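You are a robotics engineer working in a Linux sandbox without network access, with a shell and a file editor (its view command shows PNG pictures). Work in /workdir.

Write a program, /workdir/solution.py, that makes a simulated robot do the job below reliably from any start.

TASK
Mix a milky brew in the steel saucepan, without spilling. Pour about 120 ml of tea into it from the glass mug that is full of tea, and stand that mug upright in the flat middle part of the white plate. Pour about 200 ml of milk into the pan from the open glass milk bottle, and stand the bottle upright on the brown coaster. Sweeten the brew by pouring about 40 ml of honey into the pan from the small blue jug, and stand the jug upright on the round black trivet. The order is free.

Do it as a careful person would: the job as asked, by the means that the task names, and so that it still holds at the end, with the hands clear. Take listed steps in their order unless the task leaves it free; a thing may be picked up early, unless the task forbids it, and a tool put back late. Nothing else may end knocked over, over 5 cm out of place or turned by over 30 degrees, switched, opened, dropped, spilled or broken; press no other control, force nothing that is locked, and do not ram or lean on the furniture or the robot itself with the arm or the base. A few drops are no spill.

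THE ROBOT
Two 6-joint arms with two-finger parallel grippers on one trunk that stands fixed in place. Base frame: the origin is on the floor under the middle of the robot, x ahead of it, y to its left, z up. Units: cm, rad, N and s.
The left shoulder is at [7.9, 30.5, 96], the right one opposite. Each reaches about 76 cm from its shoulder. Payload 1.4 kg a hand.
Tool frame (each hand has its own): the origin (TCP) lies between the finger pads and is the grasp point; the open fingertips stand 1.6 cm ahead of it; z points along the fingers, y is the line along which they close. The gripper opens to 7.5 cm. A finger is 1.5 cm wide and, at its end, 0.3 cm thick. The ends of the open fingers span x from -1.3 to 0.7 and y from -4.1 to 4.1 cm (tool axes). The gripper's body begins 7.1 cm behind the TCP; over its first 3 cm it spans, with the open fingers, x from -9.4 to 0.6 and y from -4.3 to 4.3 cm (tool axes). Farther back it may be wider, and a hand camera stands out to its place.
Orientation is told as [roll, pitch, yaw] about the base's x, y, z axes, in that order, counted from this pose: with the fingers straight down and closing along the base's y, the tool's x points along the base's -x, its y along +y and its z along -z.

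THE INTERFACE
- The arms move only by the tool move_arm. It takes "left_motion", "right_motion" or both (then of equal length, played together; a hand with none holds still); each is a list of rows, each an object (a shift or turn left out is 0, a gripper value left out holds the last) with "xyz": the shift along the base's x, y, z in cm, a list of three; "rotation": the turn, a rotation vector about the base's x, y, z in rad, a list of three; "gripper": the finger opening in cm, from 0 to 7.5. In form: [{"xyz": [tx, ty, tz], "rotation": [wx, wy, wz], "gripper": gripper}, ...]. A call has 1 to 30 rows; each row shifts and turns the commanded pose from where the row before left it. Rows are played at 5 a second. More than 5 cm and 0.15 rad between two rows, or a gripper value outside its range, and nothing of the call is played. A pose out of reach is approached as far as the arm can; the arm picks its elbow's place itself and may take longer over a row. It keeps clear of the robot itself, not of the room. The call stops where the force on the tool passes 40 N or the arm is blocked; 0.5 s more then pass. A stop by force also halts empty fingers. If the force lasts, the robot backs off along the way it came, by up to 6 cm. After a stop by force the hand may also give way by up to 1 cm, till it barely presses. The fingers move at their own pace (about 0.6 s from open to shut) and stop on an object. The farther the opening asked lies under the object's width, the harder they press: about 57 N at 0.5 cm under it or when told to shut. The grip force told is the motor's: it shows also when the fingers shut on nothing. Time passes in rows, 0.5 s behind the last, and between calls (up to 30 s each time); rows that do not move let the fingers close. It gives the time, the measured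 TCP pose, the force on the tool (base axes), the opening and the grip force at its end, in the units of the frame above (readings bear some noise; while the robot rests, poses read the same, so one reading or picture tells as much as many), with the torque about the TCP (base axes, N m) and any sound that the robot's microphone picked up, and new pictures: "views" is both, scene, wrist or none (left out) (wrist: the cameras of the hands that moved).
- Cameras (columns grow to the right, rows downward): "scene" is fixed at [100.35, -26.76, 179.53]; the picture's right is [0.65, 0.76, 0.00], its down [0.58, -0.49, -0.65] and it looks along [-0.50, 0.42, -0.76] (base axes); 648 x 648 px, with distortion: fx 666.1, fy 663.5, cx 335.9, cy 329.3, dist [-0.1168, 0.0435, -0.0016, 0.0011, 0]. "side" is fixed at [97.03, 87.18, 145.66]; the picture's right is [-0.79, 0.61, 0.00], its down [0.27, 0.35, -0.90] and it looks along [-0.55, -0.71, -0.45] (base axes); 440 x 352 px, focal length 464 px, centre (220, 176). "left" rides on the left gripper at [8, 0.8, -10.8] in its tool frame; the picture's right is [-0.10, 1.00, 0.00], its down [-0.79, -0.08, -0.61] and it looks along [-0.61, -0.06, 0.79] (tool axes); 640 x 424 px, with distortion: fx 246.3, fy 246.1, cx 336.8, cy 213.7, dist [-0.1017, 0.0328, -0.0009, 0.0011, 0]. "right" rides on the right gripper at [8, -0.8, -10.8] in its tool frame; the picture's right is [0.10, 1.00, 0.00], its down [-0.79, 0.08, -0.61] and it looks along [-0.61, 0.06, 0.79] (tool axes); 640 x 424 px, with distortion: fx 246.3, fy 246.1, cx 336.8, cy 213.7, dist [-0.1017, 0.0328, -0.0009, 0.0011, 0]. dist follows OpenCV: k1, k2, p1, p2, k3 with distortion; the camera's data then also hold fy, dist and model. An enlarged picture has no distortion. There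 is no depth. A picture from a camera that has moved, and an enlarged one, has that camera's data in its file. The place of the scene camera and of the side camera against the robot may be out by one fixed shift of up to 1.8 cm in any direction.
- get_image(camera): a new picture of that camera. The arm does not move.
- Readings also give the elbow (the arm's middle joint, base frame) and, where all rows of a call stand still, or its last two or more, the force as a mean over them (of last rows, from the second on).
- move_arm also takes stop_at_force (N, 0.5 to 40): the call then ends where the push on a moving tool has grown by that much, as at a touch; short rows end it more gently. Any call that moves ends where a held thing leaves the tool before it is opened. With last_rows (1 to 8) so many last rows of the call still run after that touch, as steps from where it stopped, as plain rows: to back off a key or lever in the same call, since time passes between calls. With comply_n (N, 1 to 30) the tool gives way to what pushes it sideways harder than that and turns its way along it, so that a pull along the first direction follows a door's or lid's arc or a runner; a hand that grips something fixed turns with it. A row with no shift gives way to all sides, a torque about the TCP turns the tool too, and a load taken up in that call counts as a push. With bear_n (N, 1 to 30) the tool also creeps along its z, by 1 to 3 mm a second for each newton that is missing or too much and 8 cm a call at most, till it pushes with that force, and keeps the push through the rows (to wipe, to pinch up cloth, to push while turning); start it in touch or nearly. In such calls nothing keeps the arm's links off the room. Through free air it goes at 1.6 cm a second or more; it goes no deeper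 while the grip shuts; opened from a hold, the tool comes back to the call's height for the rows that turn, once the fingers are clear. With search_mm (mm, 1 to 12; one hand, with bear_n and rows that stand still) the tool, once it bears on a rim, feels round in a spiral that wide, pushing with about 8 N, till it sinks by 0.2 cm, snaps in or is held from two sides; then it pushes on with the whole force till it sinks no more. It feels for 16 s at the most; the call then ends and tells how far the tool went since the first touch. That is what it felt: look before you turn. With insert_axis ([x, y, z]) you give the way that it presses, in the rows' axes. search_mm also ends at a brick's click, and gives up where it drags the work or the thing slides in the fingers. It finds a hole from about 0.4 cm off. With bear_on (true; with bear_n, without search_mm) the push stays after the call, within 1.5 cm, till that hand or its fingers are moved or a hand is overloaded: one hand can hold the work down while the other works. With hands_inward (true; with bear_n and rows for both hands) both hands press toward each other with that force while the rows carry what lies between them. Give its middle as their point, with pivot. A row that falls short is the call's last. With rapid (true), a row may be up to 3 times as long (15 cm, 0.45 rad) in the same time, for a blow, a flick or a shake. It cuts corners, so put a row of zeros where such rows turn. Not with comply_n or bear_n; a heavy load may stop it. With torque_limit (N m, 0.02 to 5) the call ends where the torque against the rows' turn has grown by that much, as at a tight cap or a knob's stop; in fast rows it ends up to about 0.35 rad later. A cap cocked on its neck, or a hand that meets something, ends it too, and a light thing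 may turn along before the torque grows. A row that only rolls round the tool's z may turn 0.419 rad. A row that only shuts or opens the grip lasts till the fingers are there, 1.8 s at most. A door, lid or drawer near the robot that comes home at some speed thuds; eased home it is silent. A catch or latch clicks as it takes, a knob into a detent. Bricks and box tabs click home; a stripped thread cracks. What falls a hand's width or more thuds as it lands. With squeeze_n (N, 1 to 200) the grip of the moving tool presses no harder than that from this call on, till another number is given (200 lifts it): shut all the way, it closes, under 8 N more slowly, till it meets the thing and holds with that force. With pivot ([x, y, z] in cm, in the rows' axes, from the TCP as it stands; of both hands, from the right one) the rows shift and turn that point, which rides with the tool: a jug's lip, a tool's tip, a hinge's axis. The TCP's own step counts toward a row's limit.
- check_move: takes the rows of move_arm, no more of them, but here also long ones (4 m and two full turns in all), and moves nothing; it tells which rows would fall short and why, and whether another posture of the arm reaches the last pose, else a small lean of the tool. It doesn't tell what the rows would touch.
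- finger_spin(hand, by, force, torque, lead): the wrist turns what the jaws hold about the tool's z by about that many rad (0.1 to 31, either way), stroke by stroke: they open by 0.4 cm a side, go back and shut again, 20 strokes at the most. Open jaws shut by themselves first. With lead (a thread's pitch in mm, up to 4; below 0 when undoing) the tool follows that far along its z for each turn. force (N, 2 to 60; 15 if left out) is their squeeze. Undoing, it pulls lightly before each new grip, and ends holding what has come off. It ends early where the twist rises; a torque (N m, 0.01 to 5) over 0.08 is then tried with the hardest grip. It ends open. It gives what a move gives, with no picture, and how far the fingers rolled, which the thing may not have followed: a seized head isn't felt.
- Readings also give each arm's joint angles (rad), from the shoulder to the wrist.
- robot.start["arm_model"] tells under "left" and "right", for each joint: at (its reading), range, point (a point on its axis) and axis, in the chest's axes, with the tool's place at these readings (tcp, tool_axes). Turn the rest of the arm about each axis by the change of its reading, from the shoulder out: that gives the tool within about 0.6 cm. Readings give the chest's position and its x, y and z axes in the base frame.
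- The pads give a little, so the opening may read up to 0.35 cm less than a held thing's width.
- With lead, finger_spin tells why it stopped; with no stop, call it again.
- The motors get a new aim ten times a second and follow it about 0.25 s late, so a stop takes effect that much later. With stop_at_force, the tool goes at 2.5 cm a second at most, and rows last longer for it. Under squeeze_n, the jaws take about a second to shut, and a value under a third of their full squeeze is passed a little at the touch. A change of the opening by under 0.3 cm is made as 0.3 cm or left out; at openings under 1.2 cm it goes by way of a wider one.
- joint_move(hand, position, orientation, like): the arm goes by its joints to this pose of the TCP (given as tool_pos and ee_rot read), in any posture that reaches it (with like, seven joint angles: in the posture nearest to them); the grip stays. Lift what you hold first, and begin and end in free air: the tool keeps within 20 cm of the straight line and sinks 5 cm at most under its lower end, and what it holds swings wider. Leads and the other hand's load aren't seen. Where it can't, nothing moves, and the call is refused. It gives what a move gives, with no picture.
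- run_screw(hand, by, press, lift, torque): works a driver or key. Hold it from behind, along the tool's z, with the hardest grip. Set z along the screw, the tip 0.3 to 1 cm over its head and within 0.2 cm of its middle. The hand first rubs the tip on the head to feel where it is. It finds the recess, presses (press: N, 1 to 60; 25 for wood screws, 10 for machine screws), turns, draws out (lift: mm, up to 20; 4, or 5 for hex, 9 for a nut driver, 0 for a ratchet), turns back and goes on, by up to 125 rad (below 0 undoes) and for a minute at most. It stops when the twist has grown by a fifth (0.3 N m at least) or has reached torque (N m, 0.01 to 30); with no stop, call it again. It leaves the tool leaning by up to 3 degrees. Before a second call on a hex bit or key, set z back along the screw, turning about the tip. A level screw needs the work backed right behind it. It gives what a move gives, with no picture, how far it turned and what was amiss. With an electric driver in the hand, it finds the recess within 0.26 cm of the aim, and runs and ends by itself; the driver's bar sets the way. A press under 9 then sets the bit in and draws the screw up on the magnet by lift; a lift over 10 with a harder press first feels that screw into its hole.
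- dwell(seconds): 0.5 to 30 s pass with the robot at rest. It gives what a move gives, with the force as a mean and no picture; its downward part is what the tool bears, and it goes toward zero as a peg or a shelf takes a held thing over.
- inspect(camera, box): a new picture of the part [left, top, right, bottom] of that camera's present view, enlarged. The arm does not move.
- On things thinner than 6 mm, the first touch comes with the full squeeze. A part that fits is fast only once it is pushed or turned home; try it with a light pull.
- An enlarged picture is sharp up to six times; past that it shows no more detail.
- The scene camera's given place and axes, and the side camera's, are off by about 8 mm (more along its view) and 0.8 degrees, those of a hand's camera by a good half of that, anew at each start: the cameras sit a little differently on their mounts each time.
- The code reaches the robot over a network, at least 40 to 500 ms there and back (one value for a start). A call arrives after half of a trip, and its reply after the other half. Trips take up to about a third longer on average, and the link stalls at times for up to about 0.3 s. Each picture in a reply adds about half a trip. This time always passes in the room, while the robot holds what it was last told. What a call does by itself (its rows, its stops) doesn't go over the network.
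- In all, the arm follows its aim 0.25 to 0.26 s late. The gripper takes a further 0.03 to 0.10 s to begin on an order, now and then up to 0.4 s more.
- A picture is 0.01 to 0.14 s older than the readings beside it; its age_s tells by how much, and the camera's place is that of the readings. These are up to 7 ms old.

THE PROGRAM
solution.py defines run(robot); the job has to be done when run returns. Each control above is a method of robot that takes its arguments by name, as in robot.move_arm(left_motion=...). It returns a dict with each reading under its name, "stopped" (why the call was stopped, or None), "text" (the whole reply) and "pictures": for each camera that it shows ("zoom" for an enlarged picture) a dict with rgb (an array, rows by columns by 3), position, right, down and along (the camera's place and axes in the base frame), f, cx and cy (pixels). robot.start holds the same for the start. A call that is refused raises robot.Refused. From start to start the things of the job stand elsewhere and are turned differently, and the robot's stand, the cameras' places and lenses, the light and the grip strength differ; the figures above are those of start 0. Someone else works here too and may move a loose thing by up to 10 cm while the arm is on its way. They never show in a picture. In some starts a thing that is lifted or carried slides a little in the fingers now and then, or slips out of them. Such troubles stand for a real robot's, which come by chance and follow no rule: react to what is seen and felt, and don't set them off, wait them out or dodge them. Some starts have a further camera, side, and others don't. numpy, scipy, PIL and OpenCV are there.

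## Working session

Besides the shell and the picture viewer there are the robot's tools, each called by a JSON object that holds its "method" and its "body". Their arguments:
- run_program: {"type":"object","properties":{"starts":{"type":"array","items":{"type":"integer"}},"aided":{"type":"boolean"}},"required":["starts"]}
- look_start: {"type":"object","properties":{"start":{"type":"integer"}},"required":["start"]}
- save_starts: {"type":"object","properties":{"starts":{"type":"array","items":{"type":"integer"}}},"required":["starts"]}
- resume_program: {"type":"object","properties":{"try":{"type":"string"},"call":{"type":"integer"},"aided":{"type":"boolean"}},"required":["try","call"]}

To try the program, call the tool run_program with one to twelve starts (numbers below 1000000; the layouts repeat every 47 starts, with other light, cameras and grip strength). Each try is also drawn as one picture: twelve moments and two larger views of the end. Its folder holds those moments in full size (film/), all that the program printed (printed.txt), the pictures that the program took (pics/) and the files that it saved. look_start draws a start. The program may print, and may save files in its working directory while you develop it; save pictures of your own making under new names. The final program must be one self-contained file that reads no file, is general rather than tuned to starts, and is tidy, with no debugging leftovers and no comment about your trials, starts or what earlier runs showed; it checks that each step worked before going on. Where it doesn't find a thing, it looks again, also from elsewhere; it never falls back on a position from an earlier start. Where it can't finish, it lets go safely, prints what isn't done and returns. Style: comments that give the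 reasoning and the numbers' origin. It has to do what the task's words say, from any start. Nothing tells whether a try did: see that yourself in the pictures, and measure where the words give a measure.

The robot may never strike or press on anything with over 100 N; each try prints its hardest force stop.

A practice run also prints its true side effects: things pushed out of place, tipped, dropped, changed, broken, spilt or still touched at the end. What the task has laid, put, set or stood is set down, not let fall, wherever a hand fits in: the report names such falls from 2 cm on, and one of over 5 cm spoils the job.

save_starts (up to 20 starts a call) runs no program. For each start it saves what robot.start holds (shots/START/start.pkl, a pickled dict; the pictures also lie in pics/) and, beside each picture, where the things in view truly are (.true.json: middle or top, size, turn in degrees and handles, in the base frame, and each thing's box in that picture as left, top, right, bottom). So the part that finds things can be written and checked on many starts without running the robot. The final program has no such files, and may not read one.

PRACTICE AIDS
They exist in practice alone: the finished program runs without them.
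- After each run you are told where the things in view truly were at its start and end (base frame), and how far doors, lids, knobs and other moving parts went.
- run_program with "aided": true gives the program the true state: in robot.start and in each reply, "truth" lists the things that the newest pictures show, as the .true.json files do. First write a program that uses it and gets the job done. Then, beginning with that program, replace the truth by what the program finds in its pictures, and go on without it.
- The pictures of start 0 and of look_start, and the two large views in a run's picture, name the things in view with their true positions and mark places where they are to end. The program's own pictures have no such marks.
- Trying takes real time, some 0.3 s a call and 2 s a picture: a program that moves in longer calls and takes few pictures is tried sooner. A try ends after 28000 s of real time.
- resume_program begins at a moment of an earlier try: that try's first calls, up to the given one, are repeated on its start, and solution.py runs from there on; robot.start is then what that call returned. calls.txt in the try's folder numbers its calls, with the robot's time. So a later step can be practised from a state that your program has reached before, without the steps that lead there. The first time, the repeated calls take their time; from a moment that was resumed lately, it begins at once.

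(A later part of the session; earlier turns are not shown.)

```bash
cd /workdir; cat src/c_shapes.py
```

```text
# ---------------------------------------------------------------- the things' shapes

def circle(z, radius, count):
    return heading((np.arange(count) + 0.5) * 2 * np.pi / count) * radius + z * UP


def in_mm(length):
    return np.clip(10 * length + 0.5, 0, 399).astype(int)


class Shape:
    """A body of revolution about z, with its origin under its foot and its handle or front toward x.

    wall:   (z, radius) up the outside.
    rings:  edges that run round it, as (z, radius, roundness, part). The edge is the outline of a
            torus with that minor radius: its outer one, or its inner one if the value is negative.
            `part` tells whether "all" of it shows or only the "near" or "far" half.
    handle: (radius, z) along the handle's middle; `girth` is its half thickness and half width.
    spout:  how far the rim is drawn out opposite the handle, and over what angle.
    labels: (azimuth, half the angle it spans, bottom, top) of each paper label, and of the white field in one.
    landmark: the heights between which a glass vessel looks the same however full it is.
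    inside: (z, radius) up the cavity.
    patch:  (z, radius) of circles that lie in its plainly coloured part.
    colour: that part's usual colour and how much it varies, as View.colour tells it.
    """

    def __init__(self, wall, rings, patch, colour, glass=False, flat=False,
                 handle=None, girth=None, spout=None, labels=(), landmark=None, inside=None):
        self.wall, self.rings, self.glass, self.flat = spline(wall, 40), rings, glass, flat
        self.patch, self.colour = np.vstack([circle(z, r, 7) for z, r in patch]), np.array(colour)
        self.handle = None if handle is None else spline(handle, 20)
        self.girth, self.spout, self.labels, self.landmark = girth, spout, labels, landmark
        self.inside = None if inside is None else spline(inside, 60)
        self.height = max([self.wall[-1, 0]] + [z + abs(round_) for z, _, round_, _ in rings])
        self.width = self.wall[:, 1].max()
        self.centre = 0.36 * self.height * UP  # of gravity, about half full
        self.balls = self._surface_balls()
        self._to_body, self._to_handle = self._distance_tables()

    def radius(self, z):
        return np.interp(z, *self.wall.T)

    def _distance_tables(self):
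        """Signed distance to the body, and distance to the handle's middle, over (radius, z) in mm."""
        r, z = np.mgrid[:400, :400] / 10
        solid, off_handle = (r <= self.radius(z)) & (z <= self.height), np.ones(r.shape, bool)
        if self.handle is not None:
            off_handle[tuple((10 * spline(self.handle, 200)).round().astype(int).T)] = False
        return (distance_transform_edt(~solid) - distance_transform_edt(solid)) / 10, distance_transform_edt(off_handle) / 10

    def handle_gap(self, points):
        """Distance of points (in the shape's frame) from the handle."""
        if self.handle is None:
            return np.full(points.shape[:-1], np.inf)
        (thick, wide), (x, y, z) = self.girth, np.moveaxis(points, -1, 0)
        aside = np.maximum(np.abs(y) - (wide - thick), 0)
        return np.sqrt(self._to_handle[in_mm(x), in_mm(z)] ** 2 + np.minimum(x, 0) ** 2 + aside ** 2) - thick

    def body_gap(self, points):
        return self._to_body[in_mm(np.hypot(points[..., 0], points[..., 1])), in_mm(points[..., 2])]

    def _surface_balls(self):
        """Points of the surface, about 2 cm apart, in the form of hand_balls."""
        heights = np.linspace(0, self.height, int(self.height / 2) + 2)
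        points = np.vstack([circle(z, self.radius(z), int(3 * self.radius(z))) for z in heights])
        balls = np.c_[points, np.zeros(len(points))]
        if self.handle is not None:
            balls = np.vstack([balls, [(r, 0, z, self.girth[1]) for r, z in self.handle[1::2]]])
        return balls

    def outline(self, eye, body=True, details=True):
        """Points and tangents of the edges seen from `eye`, all in the shape's frame.
        The details are the edges that tell how it is turned."""
        parts = []
        if body:
            parts += ([] if self.flat else self._sides(eye)) + [self._ring(eye, *ring) for ring in self.rings]
        if details:
            parts += [self._label(eye, *label) for label in self.labels]
        if details and self.handle is not None:
            middle = np.insert(self.handle, 1, 0, axis=1)
            along = unit(np.gradient(middle, axis=0))
            across = unit(np.cross(along, middle - eye))
            half = np.hypot(self.girth[0] * np.hypot(across[:, 0], across[:, 2]), self.girth[1] * across[:, 1])
            parts += [(middle + side * half[:, None] * across, along) for side in (-1, 1)]
        points, tangents = (np.vstack(column) for column in zip(*parts))
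        seen = np.ones(len(points), bool)
        if not self.flat:
            rays = points[:, None] + unit(eye - points)[:, None] * np.arange(0.5, 20, 0.5)[:, None]
            hidden = ((self.body_gap(rays) < -0.25) & (rays[..., 2] > 0)).any(1)
            from_above = (points[:, 2] > self.height - 0.6) & (eye[2] > self.height)
            seen = ~hidden | from_above | (self.glass & (points[:, 2] > self.height - 2.5))
        self.last_groups = np.concatenate([np.full(len(a), i) for i, (a, b) in enumerate(parts)])[seen]  # DEV
        return points[seen], unit(tangents[seen])

    def _sides(self, eye):
        """The two lines along which sight grazes the wall."""
        # As many points as keep them about as far apart in the picture as those of the rings.
        length = np.ptp(self.wall[:, 0]) * np.hypot(*eye[:2]) / np.linalg.norm(eye - self.height / 2 * UP)
        z = np.linspace(*self.wall[[0, -1], 0], int(9 * length / self.width) + 2)
        r, slope = self.radius(z), (self.radius(z + 0.1) - self.radius(z - 0.1)) / 0.2
        cosine = (r + slope * (eye[2] - z)) / np.hypot(*eye[:2])
        z, r, slope, cosine = (column[np.abs(cosine) < 0.97] for column in (z, r, slope, cosine))
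        parts = []
        for side in (-1, 1):
            out = heading(azimuth_of(eye) + side * np.arccos(cosine))
            points = out * r[:, None] + z[:, None] * UP
            plain = (z < self.height - 2.3) | (out[:, 0] > -0.6) | (self.spout is None)
            parts.append((points[plain], np.cross(out - slope[:, None] * UP, points - eye)[plain]))
        return parts

    def _ring(self, eye, z, r, roundness, part):
        points = circle(z, r, int(56 * r / self.width))
        if self.spout and z > self.height / 2:
            points[:, :2] *= 1 + self.spout_bulge(azimuth_of(points))[:, None] / r
        along = np.roll(points, -1, 0) - np.roll(points, 1, 0)
        across = unit(np.cross(along, eye - points)) * np.sign(eye[2] - z)
        near = points[:, :2] @ eye[:2] > r * r
        shown = {"all": near | True, "near": near, "far": ~near}[part]
        return (points + roundness * across)[shown], along[shown]

    def _label(self, eye, middle, half, bottom, top):
        angles = middle + np.linspace(-half, half, 17)
        edge = np.vstack([grid(angles, [bottom, top], [0]), grid(angles[[0, -1]], np.linspace(bottom, top, 7), [1])])
        out = heading(edge[:, 0])
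        points = out * self.radius(edge[:, 1:2]) + edge[:, 1:2] * UP
        near = (out * unit(eye - points)).sum(1) > 0.2
        return points[near], np.where(edge[:, 2:], UP, np.cross(UP, out))[near]

    def labelled(self, azimuths, heights, margin):
        """Whether those places of the wall lie under a label, or within `margin` cm of one."""
        covered = np.zeros(np.broadcast_shapes(np.shape(azimuths), np.shape(heights)), bool)
        for middle, half, _, top in self.labels:
            covered |= (np.abs(wrap(azimuths - middle)) < half + margin / self.width) & (heights < top + margin)
        return covered

    def volume(self, level):
        """What the cavity holds up to that level, ml."""
        z, r = self.inside.T
        return np.interp(level, z, cumulative_trapezoid(np.pi * r ** 2, z, initial=0))

    def retained(self, tilts):
        """What stays in it at those tilts: in each slice, the part of the circle that lies below
        the highest point that the liquid has to pass on its way out."""
        (z, r), tilts = self.inside.T, np.asarray(tilts)[..., None]
        floor = z * np.cos(tilts) - r * np.sin(tilts)
        weir = np.maximum.accumulate(floor[..., ::-1], -1)[..., ::-1]
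        edge = np.clip((z * np.cos(tilts) - weir) / (r * np.sin(tilts)), -1, 1)
        return np.trapezoid(r ** 2 * (np.arccos(edge) - edge * np.sqrt(1 - edge ** 2)), z)

    def lip(self, azimuth):
        """The point of the rim that way."""
        z, r = self.inside[-1]
        return heading(azimuth) * (r + self.spout_bulge(azimuth)) + z * UP

    def spout_bulge(self, azimuth):
        out, angle = self.spout or (0, 1)
        return out * np.exp(-(wrap(azimuth - np.pi) / angle) ** 2)


SHAPES = {
    "mug": Shape(
        wall=[(0.3, 3.2), (3, 3.18), (5, 3.22), (8, 3.42), (10, 3.68), (11.9, 4.0)],
        rings=[(11.95, 3.86, 0.14, "all"), (0.3, 2.9, 0.3, "near"), (0.6, 3.05, 0.0, "near")], glass=True, landmark=(-0.8, 1.4),
        patch=[(2, 1.8), (4, 1.8), (6, 1.8)], colour=[(-0.65, 0.07, -0.02), (0.25, 0.14, 0.05)],
        handle=[(3.9, 9.4), (5.4, 9.45), (6.0, 9.0), (5.8, 7.3), (4.95, 5.5), (3.5, 4.7)], girth=(0.4, 0.6),
        inside=[(0.6, 2.9), (3, 2.92), (5, 2.96), (8, 3.16), (10, 3.42), (12.1, 3.75)]),
    "bottle": Shape(
        wall=[(0.8, 3.6), (8, 3.6), (10.1, 3.38), (13.2, 2.62), (16.3, 1.88), (18.6, 1.85)],
        rings=[(18.6, 1.65, 0.2, "all"), (17.1, 1.9, 0.12, "near"), (0.7, 2.9, 0.7, "near")],
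        labels=[(0.0, 75 * DEG, 1.1, 7.8), (np.pi, 63 * DEG, 1.4, 6.72), (np.pi, 55 * DEG, 1.55, 6.15)],
        glass=True, landmark=(5.6, 8.4),
        patch=[(9.0, 1.2), (9.7, 2.0)], colour=[(0.42, -0.15, 0.04), (0.2, 0.09, 0.04)],
        inside=[(0.6, 3.0), (1.2, 3.35), (8, 3.35), (10.1, 3.13), (13.2, 2.37), (16.3, 1.6), (18.8, 1.5)]),
    "jug": Shape(
        wall=[(0.4, 2.8), (1.5, 3.3), (3.4, 3.75), (5.5, 3.42), (7.75, 2.98), (9.7, 3.08)],
        rings=[(9.8, 2.92, 0.17, "all"), (0.4, 2.35, 0.4, "near")], spout=(0.85, 0.42),
        patch=[(1.5, 2.2), (3, 2.8), (5, 2.2)], colour=[(-0.55, -0.62, -0.08), (0.45, 0.17, 0.06)],
        handle=[(3.3, 8.25), (4.6, 8.7), (6.2, 8.1), (7.08, 6.4), (6.5, 4.5), (5.2, 3.1), (4, 2.6)], girth=(0.43, 0.62),
        inside=[(0.5, 2.5), (1.5, 2.97), (3.4, 3.42), (5.5, 3.1), (7.75, 2.66), (10, 2.78)]),
    "pan": Shape(
        wall=[(1.0, 8.2), (2, 8.5), (4, 8.65), (8.2, 8.8)], rings=[(8.6, 9.33, 0.07, "all"), (8.3, 9.0, -0.3, "all")],
        patch=[(8, 4), (8, 7)], colour=[(-0.25, -0.16, 0.02), (0.5, 0.09, 0.04)],
        handle=[(9.3, 7.5), (13.3, 8.7), (16, 9.6), (20, 10.6), (27, 11.5)], girth=(0.85, 1.2)),
    "plate": Shape(
        wall=[(0, 6), (1.7, 10)], rings=[(1.75, 9.85, 0.15, "all")], flat=True,
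        patch=[(1.2, 6), (1.5, 8.5)], colour=[(0.29, -0.08, -0.01), (0.14, 0.07, 0.04)]),
    "coaster": Shape(
        wall=[(0, 5), (0.6, 5)], rings=[(0.5, 4.9, 0.1, "far"), (0.1, 4.9, 0.1, "near")], flat=True,
        patch=[(0.6, 2.5), (0.6, 4)], colour=[(-0.06, 0.33, 0.07), (0.25, 0.09, 0.04)]),
    "trivet": Shape(
        wall=[(0, 8.5), (1.8, 8.5)], rings=[(1.4, 8.1, 0.4, "all")], flat=True,
        patch=[(1.7, 5), (1.7, 6.5), (1.7, 7.7)], colour=[(-0.42, -0.12, -0.01), (0.22, 0.08, 0.04)]),
}


class Grip(NamedTuple):
    """A way to grip a vessel across its axis."""
    height: float
    short: float    # how far the grasp point stays short of the axis
    pitches: tuple  # of the fingers below the level, degrees
    handles: tuple  # angles from the fingers' direction round to the vessel's handle, degrees
    ways: tuple     # (back, up) from where the open hand may come, and to where it may leave
    pours: tuple = ()  # angles from the fingers' direction round to the lip; empty if it can't pour
    width: float = 6.5  # of what lies between the pads


class Job(NamedTuple):
    liquid: str
    millilitres: float
    mat: str
    seat: float      # height at which the vessel stands on its mat
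    leeway: float    # how far from the mat's middle it may be put
    empty: float     # the vessel's own weight, N
    density: float   # N per ml
    usual: float     # about how much it holds at first, ml
    steepest: float  # the largest tilt that the pour may need, degrees
    throw: float     # how far the stream may have arced beyond the lip when it passes the pan's rim
    grips: tuple

    def weight(self, volume=None):
        return self.empty + self.density * (self.usual if volume is None else volume)


# Mug and bottle pour to the side of the fingers: the wrist rolls, which costs no reach, and the
# weight bears on the pads instead of twisting between them.
SIDEWAYS = (90, -90, 72, -72, 58, -58)
JOBS = {
    # The jug's handle is in the way of such a grip. It is taken from above with its spout toward the
    # hand's camera, which then looks into it, and pours by raising the fingers. So steep a hand
    # doesn't reach far, so the jug is taken anew by a flat grip on its neck for the trivet.
    "jug": Job("honey", 40, "trivet", 1.8, 4.5, 2.2, 0.0139, 112, 92, 0.5, (
        Grip(8.9, 0.6, (80, 74), (0, 12, -12), ((1.0, 5.5), (7.0, 2.0)), (180,), 6.1),
        Grip(8.5, 0.0, (70, 55), (0, 30, -30, 180, 150, -150), ((2.5, 6.0),)),
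        Grip(8.4, 0.5, (10, 18, 26), (0, 25, -25, 180, 160, -160), ((9.0, 3.0), (7.0, 6.0), (3.0, 7.0))))),
    # The mug's rim is wider than the hand opens, so the hand passes under it, with the handle between
    # the fingers or away from them. It stops short of the axis, or the handle would meet the palm.
    "mug": Job("tea", 120, "plate", 0.8, 0.0, 2.2, 0.0098, 205, 80, 2.5, (
        Grip(6.0, 0.5, (26, 30), (180, 170, -170, 160, -160, 0, 20, -20, 40, -40), ((8.5, 2.0), (7.5, 0.5)), SIDEWAYS, 6.9),)),
    # The bottle is gripped on its shoulder, as its body is within 0.3 cm of the hand's opening.
    "bottle": Job("milk", 200, "coaster", 0.6, 0.0, 3.8, 0.0101, 355, 94, 2.5, (
        Grip(10.8, 0.3, (22, 26, 30), tuple(range(-170, 181, 10)), ((9.0, 3.0), (7.5, 1.0)), SIDEWAYS),)),
}
```

```bash
cd /workdir; cat src/d_vision.py src/d_x.py
```

```text
# ---------------------------------------------------------------- pictures

class View:
    """A picture with its camera. `mend` corrects the camera's given pose."""

    def __init__(self, picture, mend=None):
        axes = np.array([picture["right"], picture["down"], picture["along"]], float).T
        self.camera = Pose(np.array(picture["position"], float), axes)
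        if mend is not None:
            self.camera = mend @ self.camera
        self.eye = self.camera.p
        self.rgb = picture["rgb"]
        self.focal = np.array([picture["f"], picture.get("fy", picture["f"])])
        self.centre = np.array([picture["cx"], picture["cy"]]) - 0.5
        self.dist = picture.get("dist")
        self.size = np.array(self.rgb.shape[1::-1])
        self.screens = np.zeros((0, 4))  # balls (x, y, z, radius) that may hide things
        self.white = np.zeros(3)         # the tone that colours are counted from
        self._tones, self._edges = {}, {}

    def box_round(self, points):
        """The box, of the picture's own proportions and inside it, that holds the points."""
        pixels = self.project(points)
        low, high = np.maximum(pixels.min(0), 0), np.minimum(pixels.max(0), self.size)
        half = self.size * np.clip(((high - low) / self.size).max(), 1 / 6, 1) / 2  # sharp up to six times
        middle = np.clip((low + high) / 2, half, self.size - half)
        return [int(v) for v in np.r_[middle - half, middle + half]]

    def project(self, points):
        d = (points - self.eye) @ self.camera.R
        xy = d[..., :2] / np.maximum(d[..., 2:], 1e-3)
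        if self.dist is not None:
            k1, k2, p1, p2 = self.dist[:4]
            x, y = xy[..., 0], xy[..., 1]
            r2 = np.minimum(x * x + y * y, 4)
            gain = 1 + k1 * r2 + k2 * r2 * r2
            xy = np.stack([x * gain + 2 * p1 * x * y + p2 * (r2 + 2 * x * x),
                           y * gain + p1 * (r2 + 2 * y * y) + 2 * p2 * x * y], -1)
        return xy * self.focal + self.centre

    def scale(self, point):
        """Pixels to the cm at that point."""
        return self.focal[0] / max((point - self.eye) @ self.camera.R[:, 2], 1)

    def frames(self, pixels):
        return ((pixels > 2) & (pixels < self.size - 3)).all(-1)

    def sees(self, points):
        return self.frames(self.project(points)) & (sight_gap(self.eye, points, self.screens) > 0)

    def tone(self, blur):
        """The smoothed picture in log units, where shade and colour cast are mere offsets."""
        blur = round(blur * 4) / 4
        if blur not in self._tones:
            self._tones[blur] = cv2.GaussianBlur(np.log(self.rgb.astype(np.float32) + 15), (0, 0), blur)
        return self._tones[blur]

    def colour(self, points, blur=1.0):
        """Brightness, redness (against blue) and greenness at the points, counted from `white`."""
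        tone = sample(self.tone(blur), self.project(points)) - self.white
        return tone @ np.array([[1 / 3, 1, -0.5], [1 / 3, 0, 1], [1 / 3, -1, -0.5]])

    def edges(self, blur):
        """Per pixel (cos, sin) of twice the edge normal's angle, times the edge's distinctness.
        Summed along an outline, edges that follow it add up and clutter cancels."""
        blur = round(blur * 2) / 2
        if blur not in self._edges:
            fine = max(0.75, blur / 2)
            gy, gx = (fine * slope for slope in np.gradient(self.tone(fine), axis=(0, 1)))
            xx, yy, xy = (gx * gx).sum(-1), (gy * gy).sum(-1), (gx * gy).sum(-1)
            field = np.dstack([xx - yy, 2 * xy]) / (xx + yy + FAINT ** 2)[..., None]
            self._edges[blur] = cv2.GaussianBlur(field, (0, 0), max(0.5, 0.7 * blur))
        return self._edges[blur]

    def normals(self, points, tangents):
        """The pixels of an outline, and its normals there."""
        pixels = self.project(points)
        along = unit(self.project(points + 0.02 * tangents) - pixels)
        return pixels, along[..., ::-1] * [1, -1]

    def edge_profile(self, pixels, normals, offsets, blur):
        """How distinct (0 to 1) an edge is at each offset along each normal."""
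        step = offsets[1] - offsets[0]
        across = np.r_[offsets[0] - step, offsets, offsets[-1] + step][:, None] * normals[:, None, None]
        along = np.array([-2, 0, 2])[:, None, None] * blur * (normals[:, ::-1] * [-1, 1])[:, None, None]
        grid = pixels[:, None, None] + along + across
        tone = sample(self.tone(blur), grid).mean(1)
        slope = np.linalg.norm(tone[:, 2:] - tone[:, :-2], axis=-1) / (2 * step) * blur
        return slope ** 2 / (slope ** 2 + FAINT ** 2) * self.frames(grid[:, 1, 1:-1])


FAINT = 0.045  # slope of the tone (per blur width) that counts as half an edge; grain stays below it


def sample(image, pixels):
    flat = pixels.reshape(-1, 2).astype(np.float32)
    padded = np.resize(flat, (len(flat) // 1024 + 1, 1024, 2))
    values = cv2.remap(image, padded, None, cv2.INTER_LINEAR, borderMode=cv2.BORDER_REPLICATE)
    return values.reshape(-1, image.shape[2])[:len(flat)].reshape(pixels.shape[:-1] + image.shape[2:])


def sight_gap(eye, points, balls):
    """By how much the lines of sight to the points miss the balls (..., n, 4)."""
    rays, to_balls = points - eye, balls[..., :3] - eye
    length = np.linalg.norm(rays, axis=-1, keepdims=True)
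    along = (rays / length) @ np.swapaxes(to_balls, -1, -2)
    nearest = np.clip(along, 0, length)
    miss = np.sqrt(np.maximum((to_balls ** 2).sum(-1)[..., None, :] - 2 * along * nearest + nearest ** 2, 0))
    return (miss - balls[..., None, :, 3]).min(-1, initial=99.0)


def seen_outline(view, shape, pose, **parts):
    """The shape's outline as the view would show it, in the base frame."""
    points, tangents = shape.outline((view.eye - pose.p) @ pose.R, **parts)
    return pose.carry(points), tangents @ pose.R.T


def match(view, points, tangents, shifts, slack):
    """How well the outline follows edges at each shift, allowing it to be `slack` cm off."""
    _, normals = view.normals(points, tangents)
    double = np.c_[normals[:, 0] ** 2 - normals[:, 1] ** 2, 2 * normals[:, 0] * normals[:, 1]]
    pixels = view.project(points + shifts[:, None])
    field = sample(view.edges(np.clip(slack * view.scale(points.mean(0)), 1, 10)), pixels)
    return ((field * double).sum(-1) * view.frames(pixels)).mean(-1)


def fit(view, shape, pose, spread, reach):
    """Draws the shape's outline onto the picture's edges, from at most `reach` cm off.
    `spread` is how far the pose may be wrong (three shifts, three turns).
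    Gives the pose and the share of its visible outline that lies on edges."""
    middle = np.array([0, 0, shape.height / 2])
    stiffness, moved = 1 / (np.array(spread, float) + 1e-5) ** 2, np.zeros(6)
    scale = view.scale(pose.carry(middle)[0])
    for width in np.geomspace(reach * scale / 2, min(reach * scale / 2, max(0.05 * scale, 1.25)), 7):
        points, tangents = seen_outline(view, shape, pose)
        seen = view.sees(points)
        if seen.sum() < max(10, 0.2 * len(seen)):
            return pose, 0.0
        points, centre = points[seen], pose.carry(middle)[0]
        pixels, normals = view.normals(points, tangents[seen])
        slopes = np.stack([((view.project(points + 0.01 * e) - pixels) * normals).sum(1) / 0.01 for e in np.eye(3)], -1)
        slopes = np.hstack([slopes, np.cross(points - centre, slopes)])
        blur = float(np.clip(width / 3, 0.75, 3))
        offsets = np.arange(-3 * width, 3 * width + 1e-6, max(0.6 * blur, width / 8))
        profile, step = view.edge_profile(pixels, normals, offsets, blur), np.zeros(6)
        # Each point is drawn to the mean of the edges near it, the harder the more distinct they are.
        for narrowing in np.linspace(1, 0.58, 8):
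            window = np.exp(-0.5 * ((offsets - (slopes @ step)[:, None]) / (width * narrowing)) ** 2)
            mass = (profile * window).sum(1)
            aims = (profile * window) @ offsets / (mass + 1e-9)
            weights = mass / (mass + 0.15 * window.sum(1) + 1e-9) / (2 * width ** 2)
            step = np.linalg.solve(slopes.T @ (weights[:, None] * slopes) + np.diag(stiffness),
                                   slopes.T @ (weights * aims) - stiffness * moved)
        moved += step
        R = turn(step[3:]) @ pose.R
        pose = Pose(centre + step[:3] - R @ middle, R)
    return pose, float(np.mean([np.interp(at, offsets, row) for at, row in zip(slopes @ step, profile)]))


def peaks(shifts, scores, count, apart):
    """Indices of the best scores, no two of them closer than `apart`."""
    scores, found = scores.copy(), []
    while len(found) < count and np.isfinite(scores.max()):
        found.append(scores.argmax())
        scores[np.linalg.norm(shifts - shifts[found[-1]], axis=1) < apart] = -np.inf
    return found


def likeness(view, shape, points):
    """How well (0 to 1) the colour at each point suits the shape."""
    usual, spread = shape.colour
    off = (((view.colour(points, 1.5) - usual) / spread) ** 2).sum(-1)
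    return view.frames(view.project(points)) / (1 + (off / 4) ** 2)


def judge(view, shape, pose):
    """How sure it is that the thing is there: outline (up to 1) and colour (up to 0.4)."""
    points, tangents = seen_outline(view, shape, pose, details=not shape.glass)
    patch = pose.carry(shape.patch)
    seen, plain = view.sees(points), view.sees(patch)
    if seen.mean() < 0.25:
        return 0.0
    edges = match(view, points[seen], tangents[seen], np.zeros((1, 3)), 0.06)[0]
    return float(edges + 0.4 * (likeness(view, shape, patch[plain]).mean() if plain.any() else 0.5))


def shown(view, shape, pose):
    """The share of the thing's outline that nothing hides."""
    return view.sees(seen_outline(view, shape, pose)[0]).mean()


def label_scores(view, shape, pose, turns):
    """How well the blue of the labels is where it should be with the bottle turned by each of `turns`.
    The front label has blue in every column; the back one is white with a blue border."""
    angles = np.arange(0, 2 * np.pi, 2 * DEG)
    points = pose.carry(heading(angles) * shape.width + np.linspace(2.6, 5.4, 8)[:, None, None] * UP)
    seen = view.sees(points) & ((heading(angles) @ pose.R.T * unit(view.eye - points)).sum(-1) > 0.25)
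    blue = np.clip((-0.55 - np.sort(view.colour(points)[..., 1], axis=0)[1]) / 0.15, -1, 1) * seen.mean(0)
    expected = np.interp(np.abs(wrap(angles - turns[:, None])) / DEG, [72, 78, 114, 120, 122, 128], [1, -1, -1, 1, 1, -1])
    return expected @ blue / 75


def turn_scores(view, shape, pose, turns):
    """How well the handle lies on edges with the thing turned by each of `turns` about its axis."""
    if shape.labels:
        return label_scores(view, shape, pose, turns)
    scores = np.zeros(len(turns))
    core = np.array([(0, 0, z, shape.radius(z)) for z in np.arange(2, shape.height - 1)])
    for i, angle in enumerate(turns):
        turned = pose @ upright(np.zeros(3), angle)
        points, tangents = seen_outline(view, shape, turned, body=False)
        seen = view.sees(points)
        if shape.glass:  # before the glass itself, its streaks would pass for a handle
            seen &= sight_gap(view.eye, view.eye + 2 * (points - view.eye), placed(core, pose)) > 0.1
        if seen.any():
            scores[i] = match(view, points[seen], tangents[seen], np.zeros((1, 3)), 0.15)[0] * seen.sum() / 40
        if not shape.glass:
            scores[i] += 0.4 * likeness(view, shape, turned.carry(np.insert(shape.handle[5:15], 1, 0, axis=1))).mean()
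    return scores


def all_round(shape):
    """Turns about the axis that move the thing's outermost point by 0.3 cm each."""
    return np.arange(0, 2 * np.pi, 0.3 / np.hypot(*shape.balls[:, :2].T).max())


def faced(view, shape, pose):
    """The pose turned about its axis so that its details are where the picture has them."""
    if shape.flat:
        return pose
    turns = all_round(shape)
    return pose @ upright(np.zeros(3), turns[turn_scores(view, shape, pose, turns).argmax()])


def candidates(view, shape, tiles, shifts, slack, count, others=None):
    """The likeliest poses of the thing, best first. Each of the poses `tiles` is tried at all
    `shifts`, which must be small enough to leave the outline much the same.
    Places that one of the things `others` takes up are left out."""
    places, scores, axes = [], [], []
    for tile in tiles:
        patch = tile.carry(shape.patch)
        # Some of the patch may be hidden, so its better half counts.
        colours = np.sort(likeness(view, shape, patch + shifts[:, None]))[:, len(patch) // 2:].mean(-1)
        likely = colours >= 0.4 * colours.max() + 1e-3
        for name, pose in (others or {}).items():
            likely &= np.linalg.norm((tile.p + shifts - pose.p)[:, :2], axis=1) > SHAPES[name].width + shape.width - 3
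        if likely.any():
            points, tangents = seen_outline(view, shape, tile, details=False)
            seen = view.sees(points) | (len(tiles) > 1)
            if seen.any():
                scores.append(match(view, points[seen], tangents[seen], shifts[likely], slack) + 0.3 * colours[likely])
                places.append(tile.p + shifts[likely])
                axes += [tile.R] * likely.sum()
    if not places:
        return []
    places, scores = np.vstack(places), np.concatenate(scores)
    return [Pose(places[i], axes[i]) for i in peaks(places, scores, count, 4 * slack)]


def locate(view, shape, guess, across, tilt=0.07, others=None, roam=0.0, turned=False):
    """Finds the thing near a guess that is up to `across` cm and about `tilt` rad off. It may also
    have been moved `roam` cm over the worktop, or `turned`. Gives its pose and judge's verdict."""
    sight = middle_of(shape, guess) - view.eye
    distance, along = np.linalg.norm(sight), unit(sight)
    side = unit(np.cross(along, view.camera.R[:, 1]))
    across = max(across, 3.0 * (roam > 0))
    step = max(0.15, across / 10)
    shifts = grid(span(across, step), span(across, step), span(min(across, 0.1 * distance), 0.05 * distance))
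    shifts = shifts @ np.array([side, np.cross(along, side), along])
    tiles = [guess.shifted(by) for by in grid(span(roam, 5), span(roam, 5), [0]) if np.hypot(*by[:2]) < roam + 3]
    best = guess, 0.0
    for pose in candidates(view, shape, tiles, shifts, 0.8 * step, 3 + 2 * (roam > 0), others):
        pose = faced(view, shape, pose) if turned else pose
        pose, _ = fit(view, shape, pose, [min(across, 1.0)] * 3 + [tilt, tilt, 0.15], 0.15 + 1.2 * step + 3 * tilt)
        best = max(best, (pose, judge(view, shape, pose)), key=lambda pair: pair[1])
    return best


def follow(view, shape, guess, shifts, spread, details=True):
    """Finds the thing at one of small `shifts` from where it was; the least shift wins a tie."""
    points, tangents = seen_outline(view, shape, guess, details=details)
    seen = view.sees(points)
    if not seen.any():
        return guess, 0.0
    scores = match(view, points[seen], tangents[seen], shifts, 0.08) - 0.04 * np.linalg.norm(shifts, axis=1)
    pose, _ = fit(view, shape, guess.shifted(shifts[scores.argmax()]), spread, 0.2 + 4 * max(spread[3:5]))
    return pose, judge(view, shape, pose)


def middle_of(shape, pose):
    return pose.p + pose.R[..., 2] * shape.height / 2


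def stood(view, shape, pose, height):
    """The seen pose made upright and slid along the line of sight to the height it stands at."""
    sight = middle_of(shape, pose) - view.eye
    middle = view.eye + sight * (height + shape.height / 2 - view.eye[2]) / sight[2]
    return upright(np.r_[middle[:2], height], azimuth_of(pose.R[:, 0]))


def resect(view, seen, things):
    """Where a hand's camera truly is among the things, from the directions in which it saw them.
    Gives the turn that mends its axes, and the shift from its given place to that among the things."""
    bearings = unit(np.array([middle_of(SHAPES[name], pose) - view.eye for name, pose in seen.items()]))
    places = np.array([middle_of(SHAPES[name], things[name]) - view.eye for name in seen])

    def misfit(x):  # in units of what each may be off: bearings 0.4 deg, the hand 4 deg, the map 3 cm, height 0.5 cm
        off = (bearings @ turn(x[:3]).T - unit(places - x[3:])) / 0.007
        return np.r_[off.ravel(), x[:3] / 0.07, x[3:] / [3.0, 3.0, 0.5]]

    x = least_squares(misfit, np.zeros(6), loss="cauchy", f_scale=1.5, x_scale=[0.02] * 3 + [1] * 3).x
    return turn(x[:3]), x[3:]


def worktop_tone(view):
    """The median tone of the worktop, which is mostly bare."""
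    points = grid(np.arange(42, 80, 2.0), np.arange(-40, 50, 2.0), [COUNTER])
    return np.median(sample(view.tone(1), view.project(points[view.sees(points)])), 0)


class Fingers:
    """The outline of the open fingers as their hand's camera sees it (tool frame)."""
    height = 0.0
    LOWER_EDGE = spline([(0.7, 3.98, 1.22), (0.7, 4.19, -0.08), (0.7, 4.55, -1.78), (0.7, 5.31, -3.58), (0.7, 6.0, -5.28)], 22)
    UPPER_EDGE = spline([(-0.68, 3.75, 1.22), (-1.83, 3.75, -0.08), (-2.79, 3.75, -1.38), (-3.57, 3.75, -2.58)], 14)

    def outline(self, eye):
        edges = [edge * [1, side, 1] for edge in (self.LOWER_EDGE, self.UPPER_EDGE) for side in (-1, 1)]
        return np.vstack(edges), unit(np.vstack([np.gradient(edge, axis=0) for edge in edges]))


def mount_error(view, tool):
    """The correction (tool frame) that makes the hand's camera see the fingers where they are."""
    shifts = grid(*[span(1.5, 0.1)] * 3)
    scores = match(view, *seen_outline(view, Fingers(), tool), shifts, 0.08) - 0.02 * (shifts ** 2).sum(1)
    seen, _ = fit(view, Fingers(), tool.shifted(shifts[scores.argmax()]), [0.4] * 3 + [0.005] * 3, 0.15)
    return seen.inverse() @ tool




# ---------------------------------------------------------------- gauging

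def wall_points(view, shape, pose, angles, heights, inset):
    """Places of the wall, `inset` cm inside it, at `angles` from the side that faces the camera.
    Gives them in the base frame, and their azimuths in the vessel's own."""
    azimuths = azimuth_of((view.eye - pose.p) @ pose.R) + angles
    return pose.carry(heading(azimuths) * (shape.radius(heights) - inset)[..., None] + heights[..., None] * UP), azimuths


def slid_down(view, shape, pose):
    """How far below `pose` a held glass vessel has slid. Clear glass takes on whatever is behind
    it, so only the edges of its thick foot or of its labels' tops count, and no slide is likeliest."""
    points, tangents = shape.outline((view.eye - pose.p) @ pose.R)
    marks = (points[:, 2] > shape.landmark[0]) & (points[:, 2] < shape.landmark[1]) & (np.abs(tangents[:, 2]) < 0.5)
    drops = np.arange(-0.9, 2.0, 0.03)
    scores = match(view, pose.carry(points[marks]), tangents[marks] @ pose.R.T, -drops[:, None] * pose.R[:, 2], 0.05)
    best = (scores - 0.08 * np.minimum(np.abs(drops) / 0.3, 1) - 0.03 * np.abs(drops)).argmax()
    slid_down.dev = scores[best], np.where(np.abs(drops - drops[best]) > 0.25, scores, -1).max()  # DEV
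    return float(drops[best]) if scores[best] > 0.15 else 0.0


def amber_area(view, pose):
    """How much (square cm) of the jug's spout shows honey: a band, under 1 cm high, that is
    redder than both the jug's dark inside above it and its blue wall below."""
    step = 0.05
    points = grid(np.arange(-4.9, -2.0, step), span(1.4, step), [SHAPES["jug"].height - 0.1])
    above, here, below = (view.colour(pose.carry(points + [x, 0, 0]), 0.75)[:, 1] for x in (0.8, 0, -0.8))
    return float(np.clip((here - np.maximum(above, below) - 0.25) / 0.2, 0, 1).sum() * step ** 2)


def liquid_volume(view, first, shape, pose, expected, doubt):
    """What an upright glass vessel holds, by the edge that its level draws on the near wall."""
    levels = np.arange(2.0, 11.5, 0.03)
    points, azimuths = wall_points(view, shape, pose, span(57 * DEG, 3 * DEG), levels[:, None], 0.25)
    bare = ~shape.labelled(azimuths, levels[:, None], 0.3) & view.frames(view.project(points))
    step = view.colour(points - 0.12 * pose.R[:, 2]) - view.colour(points + 0.12 * pose.R[:, 2])
    strength = np.tanh(step[..., 1] / 0.1) if not shape.labels else np.tanh(np.linalg.norm(step, axis=-1) / 0.1)
    scores = (strength * bare).sum(1) / (bare.sum(1) + 3)
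    if shape.labels:
        scores = scores - 0.5 * np.r_[np.zeros(10), np.maximum.accumulate(np.maximum(scores - 0.3, 0))[:-10]]
    volumes = shape.volume(levels)
    best = (scores - 0.1 * ((volumes - expected) / doubt) ** 2).argmax()
    return float(volumes[best]) if scores[best] > 0.2 else None
```

```bash
cd /workdir; cat src/e_plan.py
```

```text
# ---------------------------------------------------------------- planning

AMPLE = 3.0   # clearances are followed up to this, cm
ENOUGH = 2.2  # more than this makes a plan no better: the map is good to 0.7 cm, the hand to 0.5
AZIMUTHS = np.arange(-170, 181, 10) * DEG


def things_gap(things, points, radii):
    """Least distance of each set of balls (..., n, 3) from the things."""
    gaps, radii = np.full(points.shape[:-1], AMPLE), np.broadcast_to(radii, points.shape[:-1])
    for name, pose in things.items():
        shape, own = SHAPES[name], placed(SHAPES[name].balls, pose)
        margin = AMPLE + radii.max(initial=0) + 1.5
        near = points[..., 2] < own[:, 2].max() + margin
        for axis in (0, 1):
            near &= (points[..., axis] > own[:, axis].min() - margin) & (points[..., axis] < own[:, axis].max() + margin)
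        local = (points[near] - pose.p) @ pose.R
        gaps[near] = np.minimum(gaps[near], np.minimum(shape.body_gap(local), shape.handle_gap(local)) - radii[near])
    return gaps.min(-1)


def without(things, *names):
    return {name: pose for name, pose in things.items() if name not in names}


class Mover:
    """One hand, with or without a vessel in it; `hold` is the vessel's pose in the tool frame."""

    def __init__(self, hand, vessel=None, hold=None, opening=OPEN):
        self.hand, self.vessel, self.hold = hand, vessel, hold
        self.balls = hand_balls(hand, opening)
        self.load = None if vessel is None else SHAPES[vessel].balls

    def clearance(self, tools, things, resting_on=None):
        """For each way (the last axis of the stack `tools`): its least room to the arm's limits,
        the worktop and the things. If the way ends with the load standing, `resting_on` lists what
        it may touch besides the worktop, and it may come ever nearer to its neighbours."""
        tools = tools.full()
        room, arm = posture(self.hand, tools)
        room = np.minimum(room.min(-1), AMPLE)
        live = room > 0
        tools, arm = tools.at(live), arm[live]
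        points = tools.carry(self.balls[:, :3])
        gaps = [things_gap(things, arm, ARM_BALL), things_gap(things, points, self.balls[:, 3]),
                1.5 * (points[..., 2] - self.balls[:, 3] - COUNTER).min(-1)]
        if self.vessel:
            points = (tools @ self.hold).carry(self.load[:, :3])
            gap = things_gap(without(things, *resting_on or ()), points, self.load[:, 3])
            if resting_on is None:
                gaps += [gap, points[..., 2].min(-1) - COUNTER]
            else:
                gaps.append(gap + np.linspace(0, 1.5, gap.shape[-1]))
        room = np.array(room)
        room[live] = np.minimum(room[live], np.minimum.reduce(gaps).min(-1))
        return room - (room <= 0)  # so that no lesser cost makes a touch look like the better choice

    def overload(self, tools):
        """The cost of postures in which the load bends the hand down far. From about 15 degrees
        on, friction included, the robot takes itself for blocked and lets the hand sink."""
        give = sag(self.hand, tools, self.hold.carry(SHAPES[self.vessel].centre[None])[0])
        bent = JOBS[self.vessel].weight() * np.hypot(give[..., 1:4].sum(-1), give[..., 4])
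        return 0.5 * np.maximum(bent / DEG - 11.5, 0)

    def tool_for(self, vessel_pose):
        return vessel_pose @ self.hold.inverse()

    def route(self, start, end, things):
        """The way from `start` to `end` that keeps clear best: direct, or lifted and drawn in."""
        ends = min(self.clearance(chain(start, end), things), 2.5)
        best, best_room = None, -np.inf
        for rise, draw in [(0, 0), *itertools.product((4, 8, 11, 14, 19, 25), (0, 3, 6, 10, 15))]:
            level = min(start.p[2], end.p[2]) + rise
            stops = [start]
            for pose in (start, end):
                inward = unit((shoulder(self.hand) - pose.p) * [1, 1, 0])
                inward *= np.clip(np.linalg.norm(pose.p - shoulder(self.hand)) - 50, 0, draw)
                stops.append(pose.shifted(max(level - pose.p[2], 0) * UP + inward))
            stops = stops + [end] if rise else [start, end]
            legs = [sweep(self.hand, a, b, 8 + int(np.linalg.norm(b.p - a.p) / 2)) for a, b in zip(stops, stops[1:])]
            room = self.clearance(chain(*legs), things)
            if room > best_room:
                best, best_room = legs, room
            if room > ends - 0.2:
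                break
        return best, best_room


def slides(tools, offsets, count=4):
    """Straight ways that end at `tools` and begin `offsets` (back, up) from them. With a third
    number, the fingers begin raised by so many degrees, and are as they should be 2/3 along."""
    tools, (back, up, raised) = tools.full(), (*offsets, 0)[:3]
    shares, azimuth = np.linspace(1, 0, count), azimuth_of(tools.R[..., None, :, 2])
    return Pose(tools.p[..., None, :] + (up * UP - back * heading(azimuth)) * shares[:, None],
                turn(heading(azimuth - np.pi / 2), raised * DEG * np.maximum(1.5 * shares - 0.5, 0)) @ tools.R[..., None, :, :])


def strain(hand, tools):
    """How far the fingers point away from the arm's own direction (rad); ties go to the least."""
    return np.abs(wrap(azimuth_of(tools.R[..., 2]) - azimuth_of(tools.p - shoulder(hand))))


class Grasp(NamedTuple):
    hand: str
    vessel: str
    grip: Grip
    hold: Pose  # the vessel's pose in the tool frame

    def mover(self):
        return Mover(self.hand, self.vessel, self.hold, self.grip.width)

    def snugness(self):
        """Clearance between the vessel's handle and the hand, on the way in and when shut."""
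        tool, gaps = self.hold.inverse(), []
        for mover, way in [(Mover(self.hand), slides(tool, self.grip.ways[0], 8)), (self.mover(), tool)]:
            gaps.append((SHAPES[self.vessel].handle_gap(way.carry(mover.balls[:, :3])) - mover.balls[:, 3]).min())
        return min(gaps)


def all_grasps(vessel):
    grasps = []
    for hand, grip in itertools.product(SIDE, JOBS[vessel].grips):
        for pitch, handle in itertools.product(grip.pitches, grip.handles):
            tool = Pose(np.array([-grip.short, 0, grip.height]), tool_axes(0, pitch * DEG))
            grasps.append(Grasp(hand, vessel, grip, tool.inverse() @ upright(np.zeros(3), handle * DEG)))
    return [grasp for grasp in grasps if grasp.snugness() > 0.3]


LIFTS = ((0.0, 4.0), (4.0, 3.5), (0.0, 4.0, 12), (2.0, 3.5, 12))  # (back, up, raised) to where a vessel is lifted, and from where it is set down


class Stand(NamedTuple):
    """Taking a vessel from a place, or putting it there."""
    worth: float  # mainly the least clearance, cm
    pose: Pose
    lift: tuple
    way: tuple


def rate_stands(grasp, poses, things, resting_on=()):
    """The worth of the grasp at each of the vessel's poses, with the best lift and way there."""
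    mover, rest = grasp.mover(), without(things, grasp.vessel)
    tools = mover.tool_for(poses)
    lifts = np.minimum([mover.clearance(slides(tools, lift), rest, resting_on) for lift in LIFTS], ENOUGH)
    ways = np.minimum([Mover(grasp.hand).clearance(slides(tools, way), rest) for way in grasp.grip.ways], ENOUGH)
    worth = np.minimum(lifts.max(0), ways.max(0)) - 0.2 * strain(grasp.hand, tools) - mover.overload(tools)
    return worth, lifts.argmax(0), ways.argmax(0)


def best_stand(grasp, poses, things, resting_on=(), cost=0.0):
    poses = chain(poses)
    worth, lift, way = rate_stands(grasp, poses, things, resting_on)
    i = (worth - cost).argmax()
    return Stand(float((worth - cost)[i]), poses.at(i), LIFTS[lift[i]], grasp.grip.ways[way[i]])


def all_ways_round(places):
    """A vessel at each of the places, turned every way."""
    return chain(upright(places[:, None], AZIMUTHS))


def plan_on_mat(grasp, things):
    """The best way to stand the vessel on its mat."""
    job = JOBS[grasp.vessel]
    middle = things[job.mat].p + job.seat * UP
    offsets = np.vstack([np.zeros((1, 3))] + [circle(0, job.leeway * k, 8) for k in (0.6, 1) if job.leeway])
    poses = all_ways_round(middle + offsets)
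    return best_stand(grasp, poses, things, [job.mat], 0.04 * np.linalg.norm(poses.p - middle, axis=1) ** 2)


class Pour(NamedTuple):
    """Tilting a vessel over the pan."""
    worth: float
    lip: np.ndarray    # the point of its rim that the liquid leaves by, in its own frame
    toward: float      # azimuth of the stream
    tilts: np.ndarray
    places: np.ndarray  # of the lip at those tilts

    def vessel_at(self, tilt):
        toward, index = np.asarray(self.toward), np.interp(tilt, self.tilts, np.arange(len(self.tilts)))
        R = turn(np.cross(UP, heading(toward)), tilt) @ turn(UP, toward - azimuth_of(self.lip))
        shares = np.maximum(1 - np.abs(np.asarray(index)[..., None] - np.arange(len(self.tilts))), 0)
        return Pose(shares @ self.places - R @ self.lip, R)


DRY = 39 * DEG  # up to this tilt nothing runs out of any of the vessels
LANDING = 5.2   # the stream stays this near the pan's middle; the pan's inside radius is 8.7 cm


def lip_heights(shape, lip, tilts):
    """The lowest heights of the lip at which the vessel stays 2.2 cm above the pan's rim."""
    pan, toward = SHAPES["pan"], unit(lip * [1, 1, 0])
    points = (shape.balls[:, :3] - lip) @ np.swapaxes(turn(np.cross(UP, toward), tilts), -1, -2)
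    over_pan = np.hypot(points[..., 0], points[..., 1]) < pan.width + 5
    return pan.height + 2.2 + np.where(over_pan, -points[..., 2], 0.5).max(-1).clip(0.5)


def stream_gap(grasp, lip, tilts):
    """How far the middle of the falling stream stays from the hand."""
    pour = Pour(0, lip, 0.0, tilts, np.zeros((len(tilts), 3)))
    mover = grasp.mover()
    balls = placed(mover.balls, mover.tool_for(pour.vessel_at(tilts)))
    stream = grid([0], [0], -np.arange(10))
    return (np.linalg.norm(balls[..., None, :3] - stream, axis=-1) - balls[..., 3:]).min()


def plan_pour(grasp, things):
    """The best way to tilt the vessel over the pan. A weak flow clings to the wall and drips from
    the foot, so the lip goes past the pan's middle, as far as the stream's arc allows."""
    shape, job, mover = SHAPES[grasp.vessel], JOBS[grasp.vessel], grasp.mover()
    pan, rest, toward = things["pan"].p, without(things, grasp.vessel), AZIMUTHS[:, None]
    inward = unit((shoulder(grasp.hand) - pan) * [1, 1, 0])
    # A steep hand can't hold the jug upright over the pan: it comes there tilted a little already.
    starts = [(0, 0)] + ([(15, 0), (15, 8), (15, 16)] if shape.spout else [])  # first tilt, and how far drawn in
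    best = Pour(-np.inf, *[None] * 4)
    for side, (first, drawn) in itertools.product(grasp.grip.pours, starts):
        lip = shape.lip(np.pi if shape.spout else azimuth_of(grasp.hold.R[2]) + side * DEG)
        tilts = np.r_[np.linspace(first * DEG, DRY, 4)[:-1], np.linspace(DRY, job.steepest * DEG, 6)]
        # The farther a grip's own lip is from its first choice, the more the weight twists the grip.
        cost = 0.008 * abs(abs(side) - abs(grasp.grip.pours[0])) + 0.01 * (first + drawn)
        cost += 0.6 * max(2.5 - stream_gap(grasp, lip, tilts[-3:]), 0)
        for nearer, higher in itertools.product((0, 2, 3.5), (0, 2.5, 6)):
            if ENOUGH - cost - 0.12 * nearer - 0.1 * higher < best.worth:
                continue
            ahead = nearer * heading(toward) @ inward
            past = min(np.sqrt(LANDING ** 2 - nearer ** 2) - job.throw, 2.5) - np.maximum(ahead, 0)
            places = pan + (lip_heights(shape, lip, tilts) + higher)[:, None] * UP + past[..., None] * heading(toward)
            places = places + (nearer + drawn * np.interp(tilts, tilts[[0, 3]], [1, 0]))[:, None] * inward
            tools = mover.tool_for(Pour(0, lip, toward, tilts, places).vessel_at(tilts))
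            worth = np.minimum(mover.clearance(tools, rest), ENOUGH) - 0.2 * strain(grasp.hand, tools).mean(-1)
            worth -= cost + 0.12 * nearer + 0.1 * higher + mover.overload(tools).max(-1)
            i = worth.argmax()
            if worth[i] > best.worth:
                best = Pour(float(worth[i]), lip, AZIMUTHS[i], tilts, places[i])
    return best


class Errand(NamedTuple):
    """What to do with one grasp: pour or not, and where to put the vessel (None: on its mat)."""
    worth: float
    grasp: Grasp
    pours: bool
    rest_at: Pose = None
    regrasps: int = 0  # how many further errands the vessel will need

    def tightest(self):
        return self.worth + REGRASP * self.regrasps


REGRASP = 0.5  # what another grasp costs, in cm of clearance


def plan_errand(vessel, things, to_pour, spots, bonus=lambda grasp: 0.0):
    """The first errand of the best chain of up to three that gets the vessel poured and on its mat.
    Between them it may rest at `spots`. A chain is worth as much as its tightest step."""
    grasps, mat = all_grasps(vessel), [JOBS[vessel].mat]
    takes = np.array([best_stand(grasp, things[vessel], things, mat).worth + bonus(grasp) for grasp in grasps])
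    if SHAPES[vessel].handle is None:  # then all grasps of one hand and pitch are alike once it is lifted
        count = len(JOBS[vessel].grips[0].handles)
        keep = takes.reshape(-1, count).argmax(1) + np.arange(0, len(takes), count)
        grasps, takes = [grasps[i] for i in keep], takes[keep]
    ends = np.array([plan_on_mat(grasp, things).worth for grasp in grasps])
    pours = np.array([plan_pour(grasp, things).worth if to_pour else np.inf for grasp in grasps])
    direct = np.minimum.reduce([takes, pours, ends]) + 0.02 * takes
    best = Errand(direct.max(), grasps[direct.argmax()], to_pour)
    if best.worth > ENOUGH - 2 * REGRASP:
        return best

    rests = all_ways_round(spots)
    stands = np.array([rate_stands(grasp, rests, things)[0] for grasp in grasps])
    stands -= 0.005 * np.linalg.norm(rests.p - things[vessel].p, axis=1)

    def onward(limits):
        """For each rest, the worth of going on from there by a grasp that is worth `limits` after."""
        return np.minimum(stands, limits[:, None]).max(0)

    finish = onward(ends)
    again = np.minimum(stands, finish).max(1)  # for each grasp: to another rest, and from there to the mat
    chains = [(to_pour, 1, finish), (to_pour, 2, onward(again))]
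    if to_pour:
        chains += [(False, 1, onward(np.minimum(pours, ends))), (False, 2, onward(np.minimum(pours, again)))]
    for pouring, regrasps, later in chains:
        firsts = (np.minimum(takes, pours) if pouring else takes)[:, None]
        worth = np.minimum(np.minimum(firsts, stands), later) + 0.02 * (firsts + stands + later) / 3 - REGRASP * regrasps
        i, j = np.unravel_index(worth.argmax(), worth.shape)
        if worth[i, j] > best.worth:
            best = Errand(worth[i, j], grasps[i], pouring, rests.at(j), regrasps)
    return best
```

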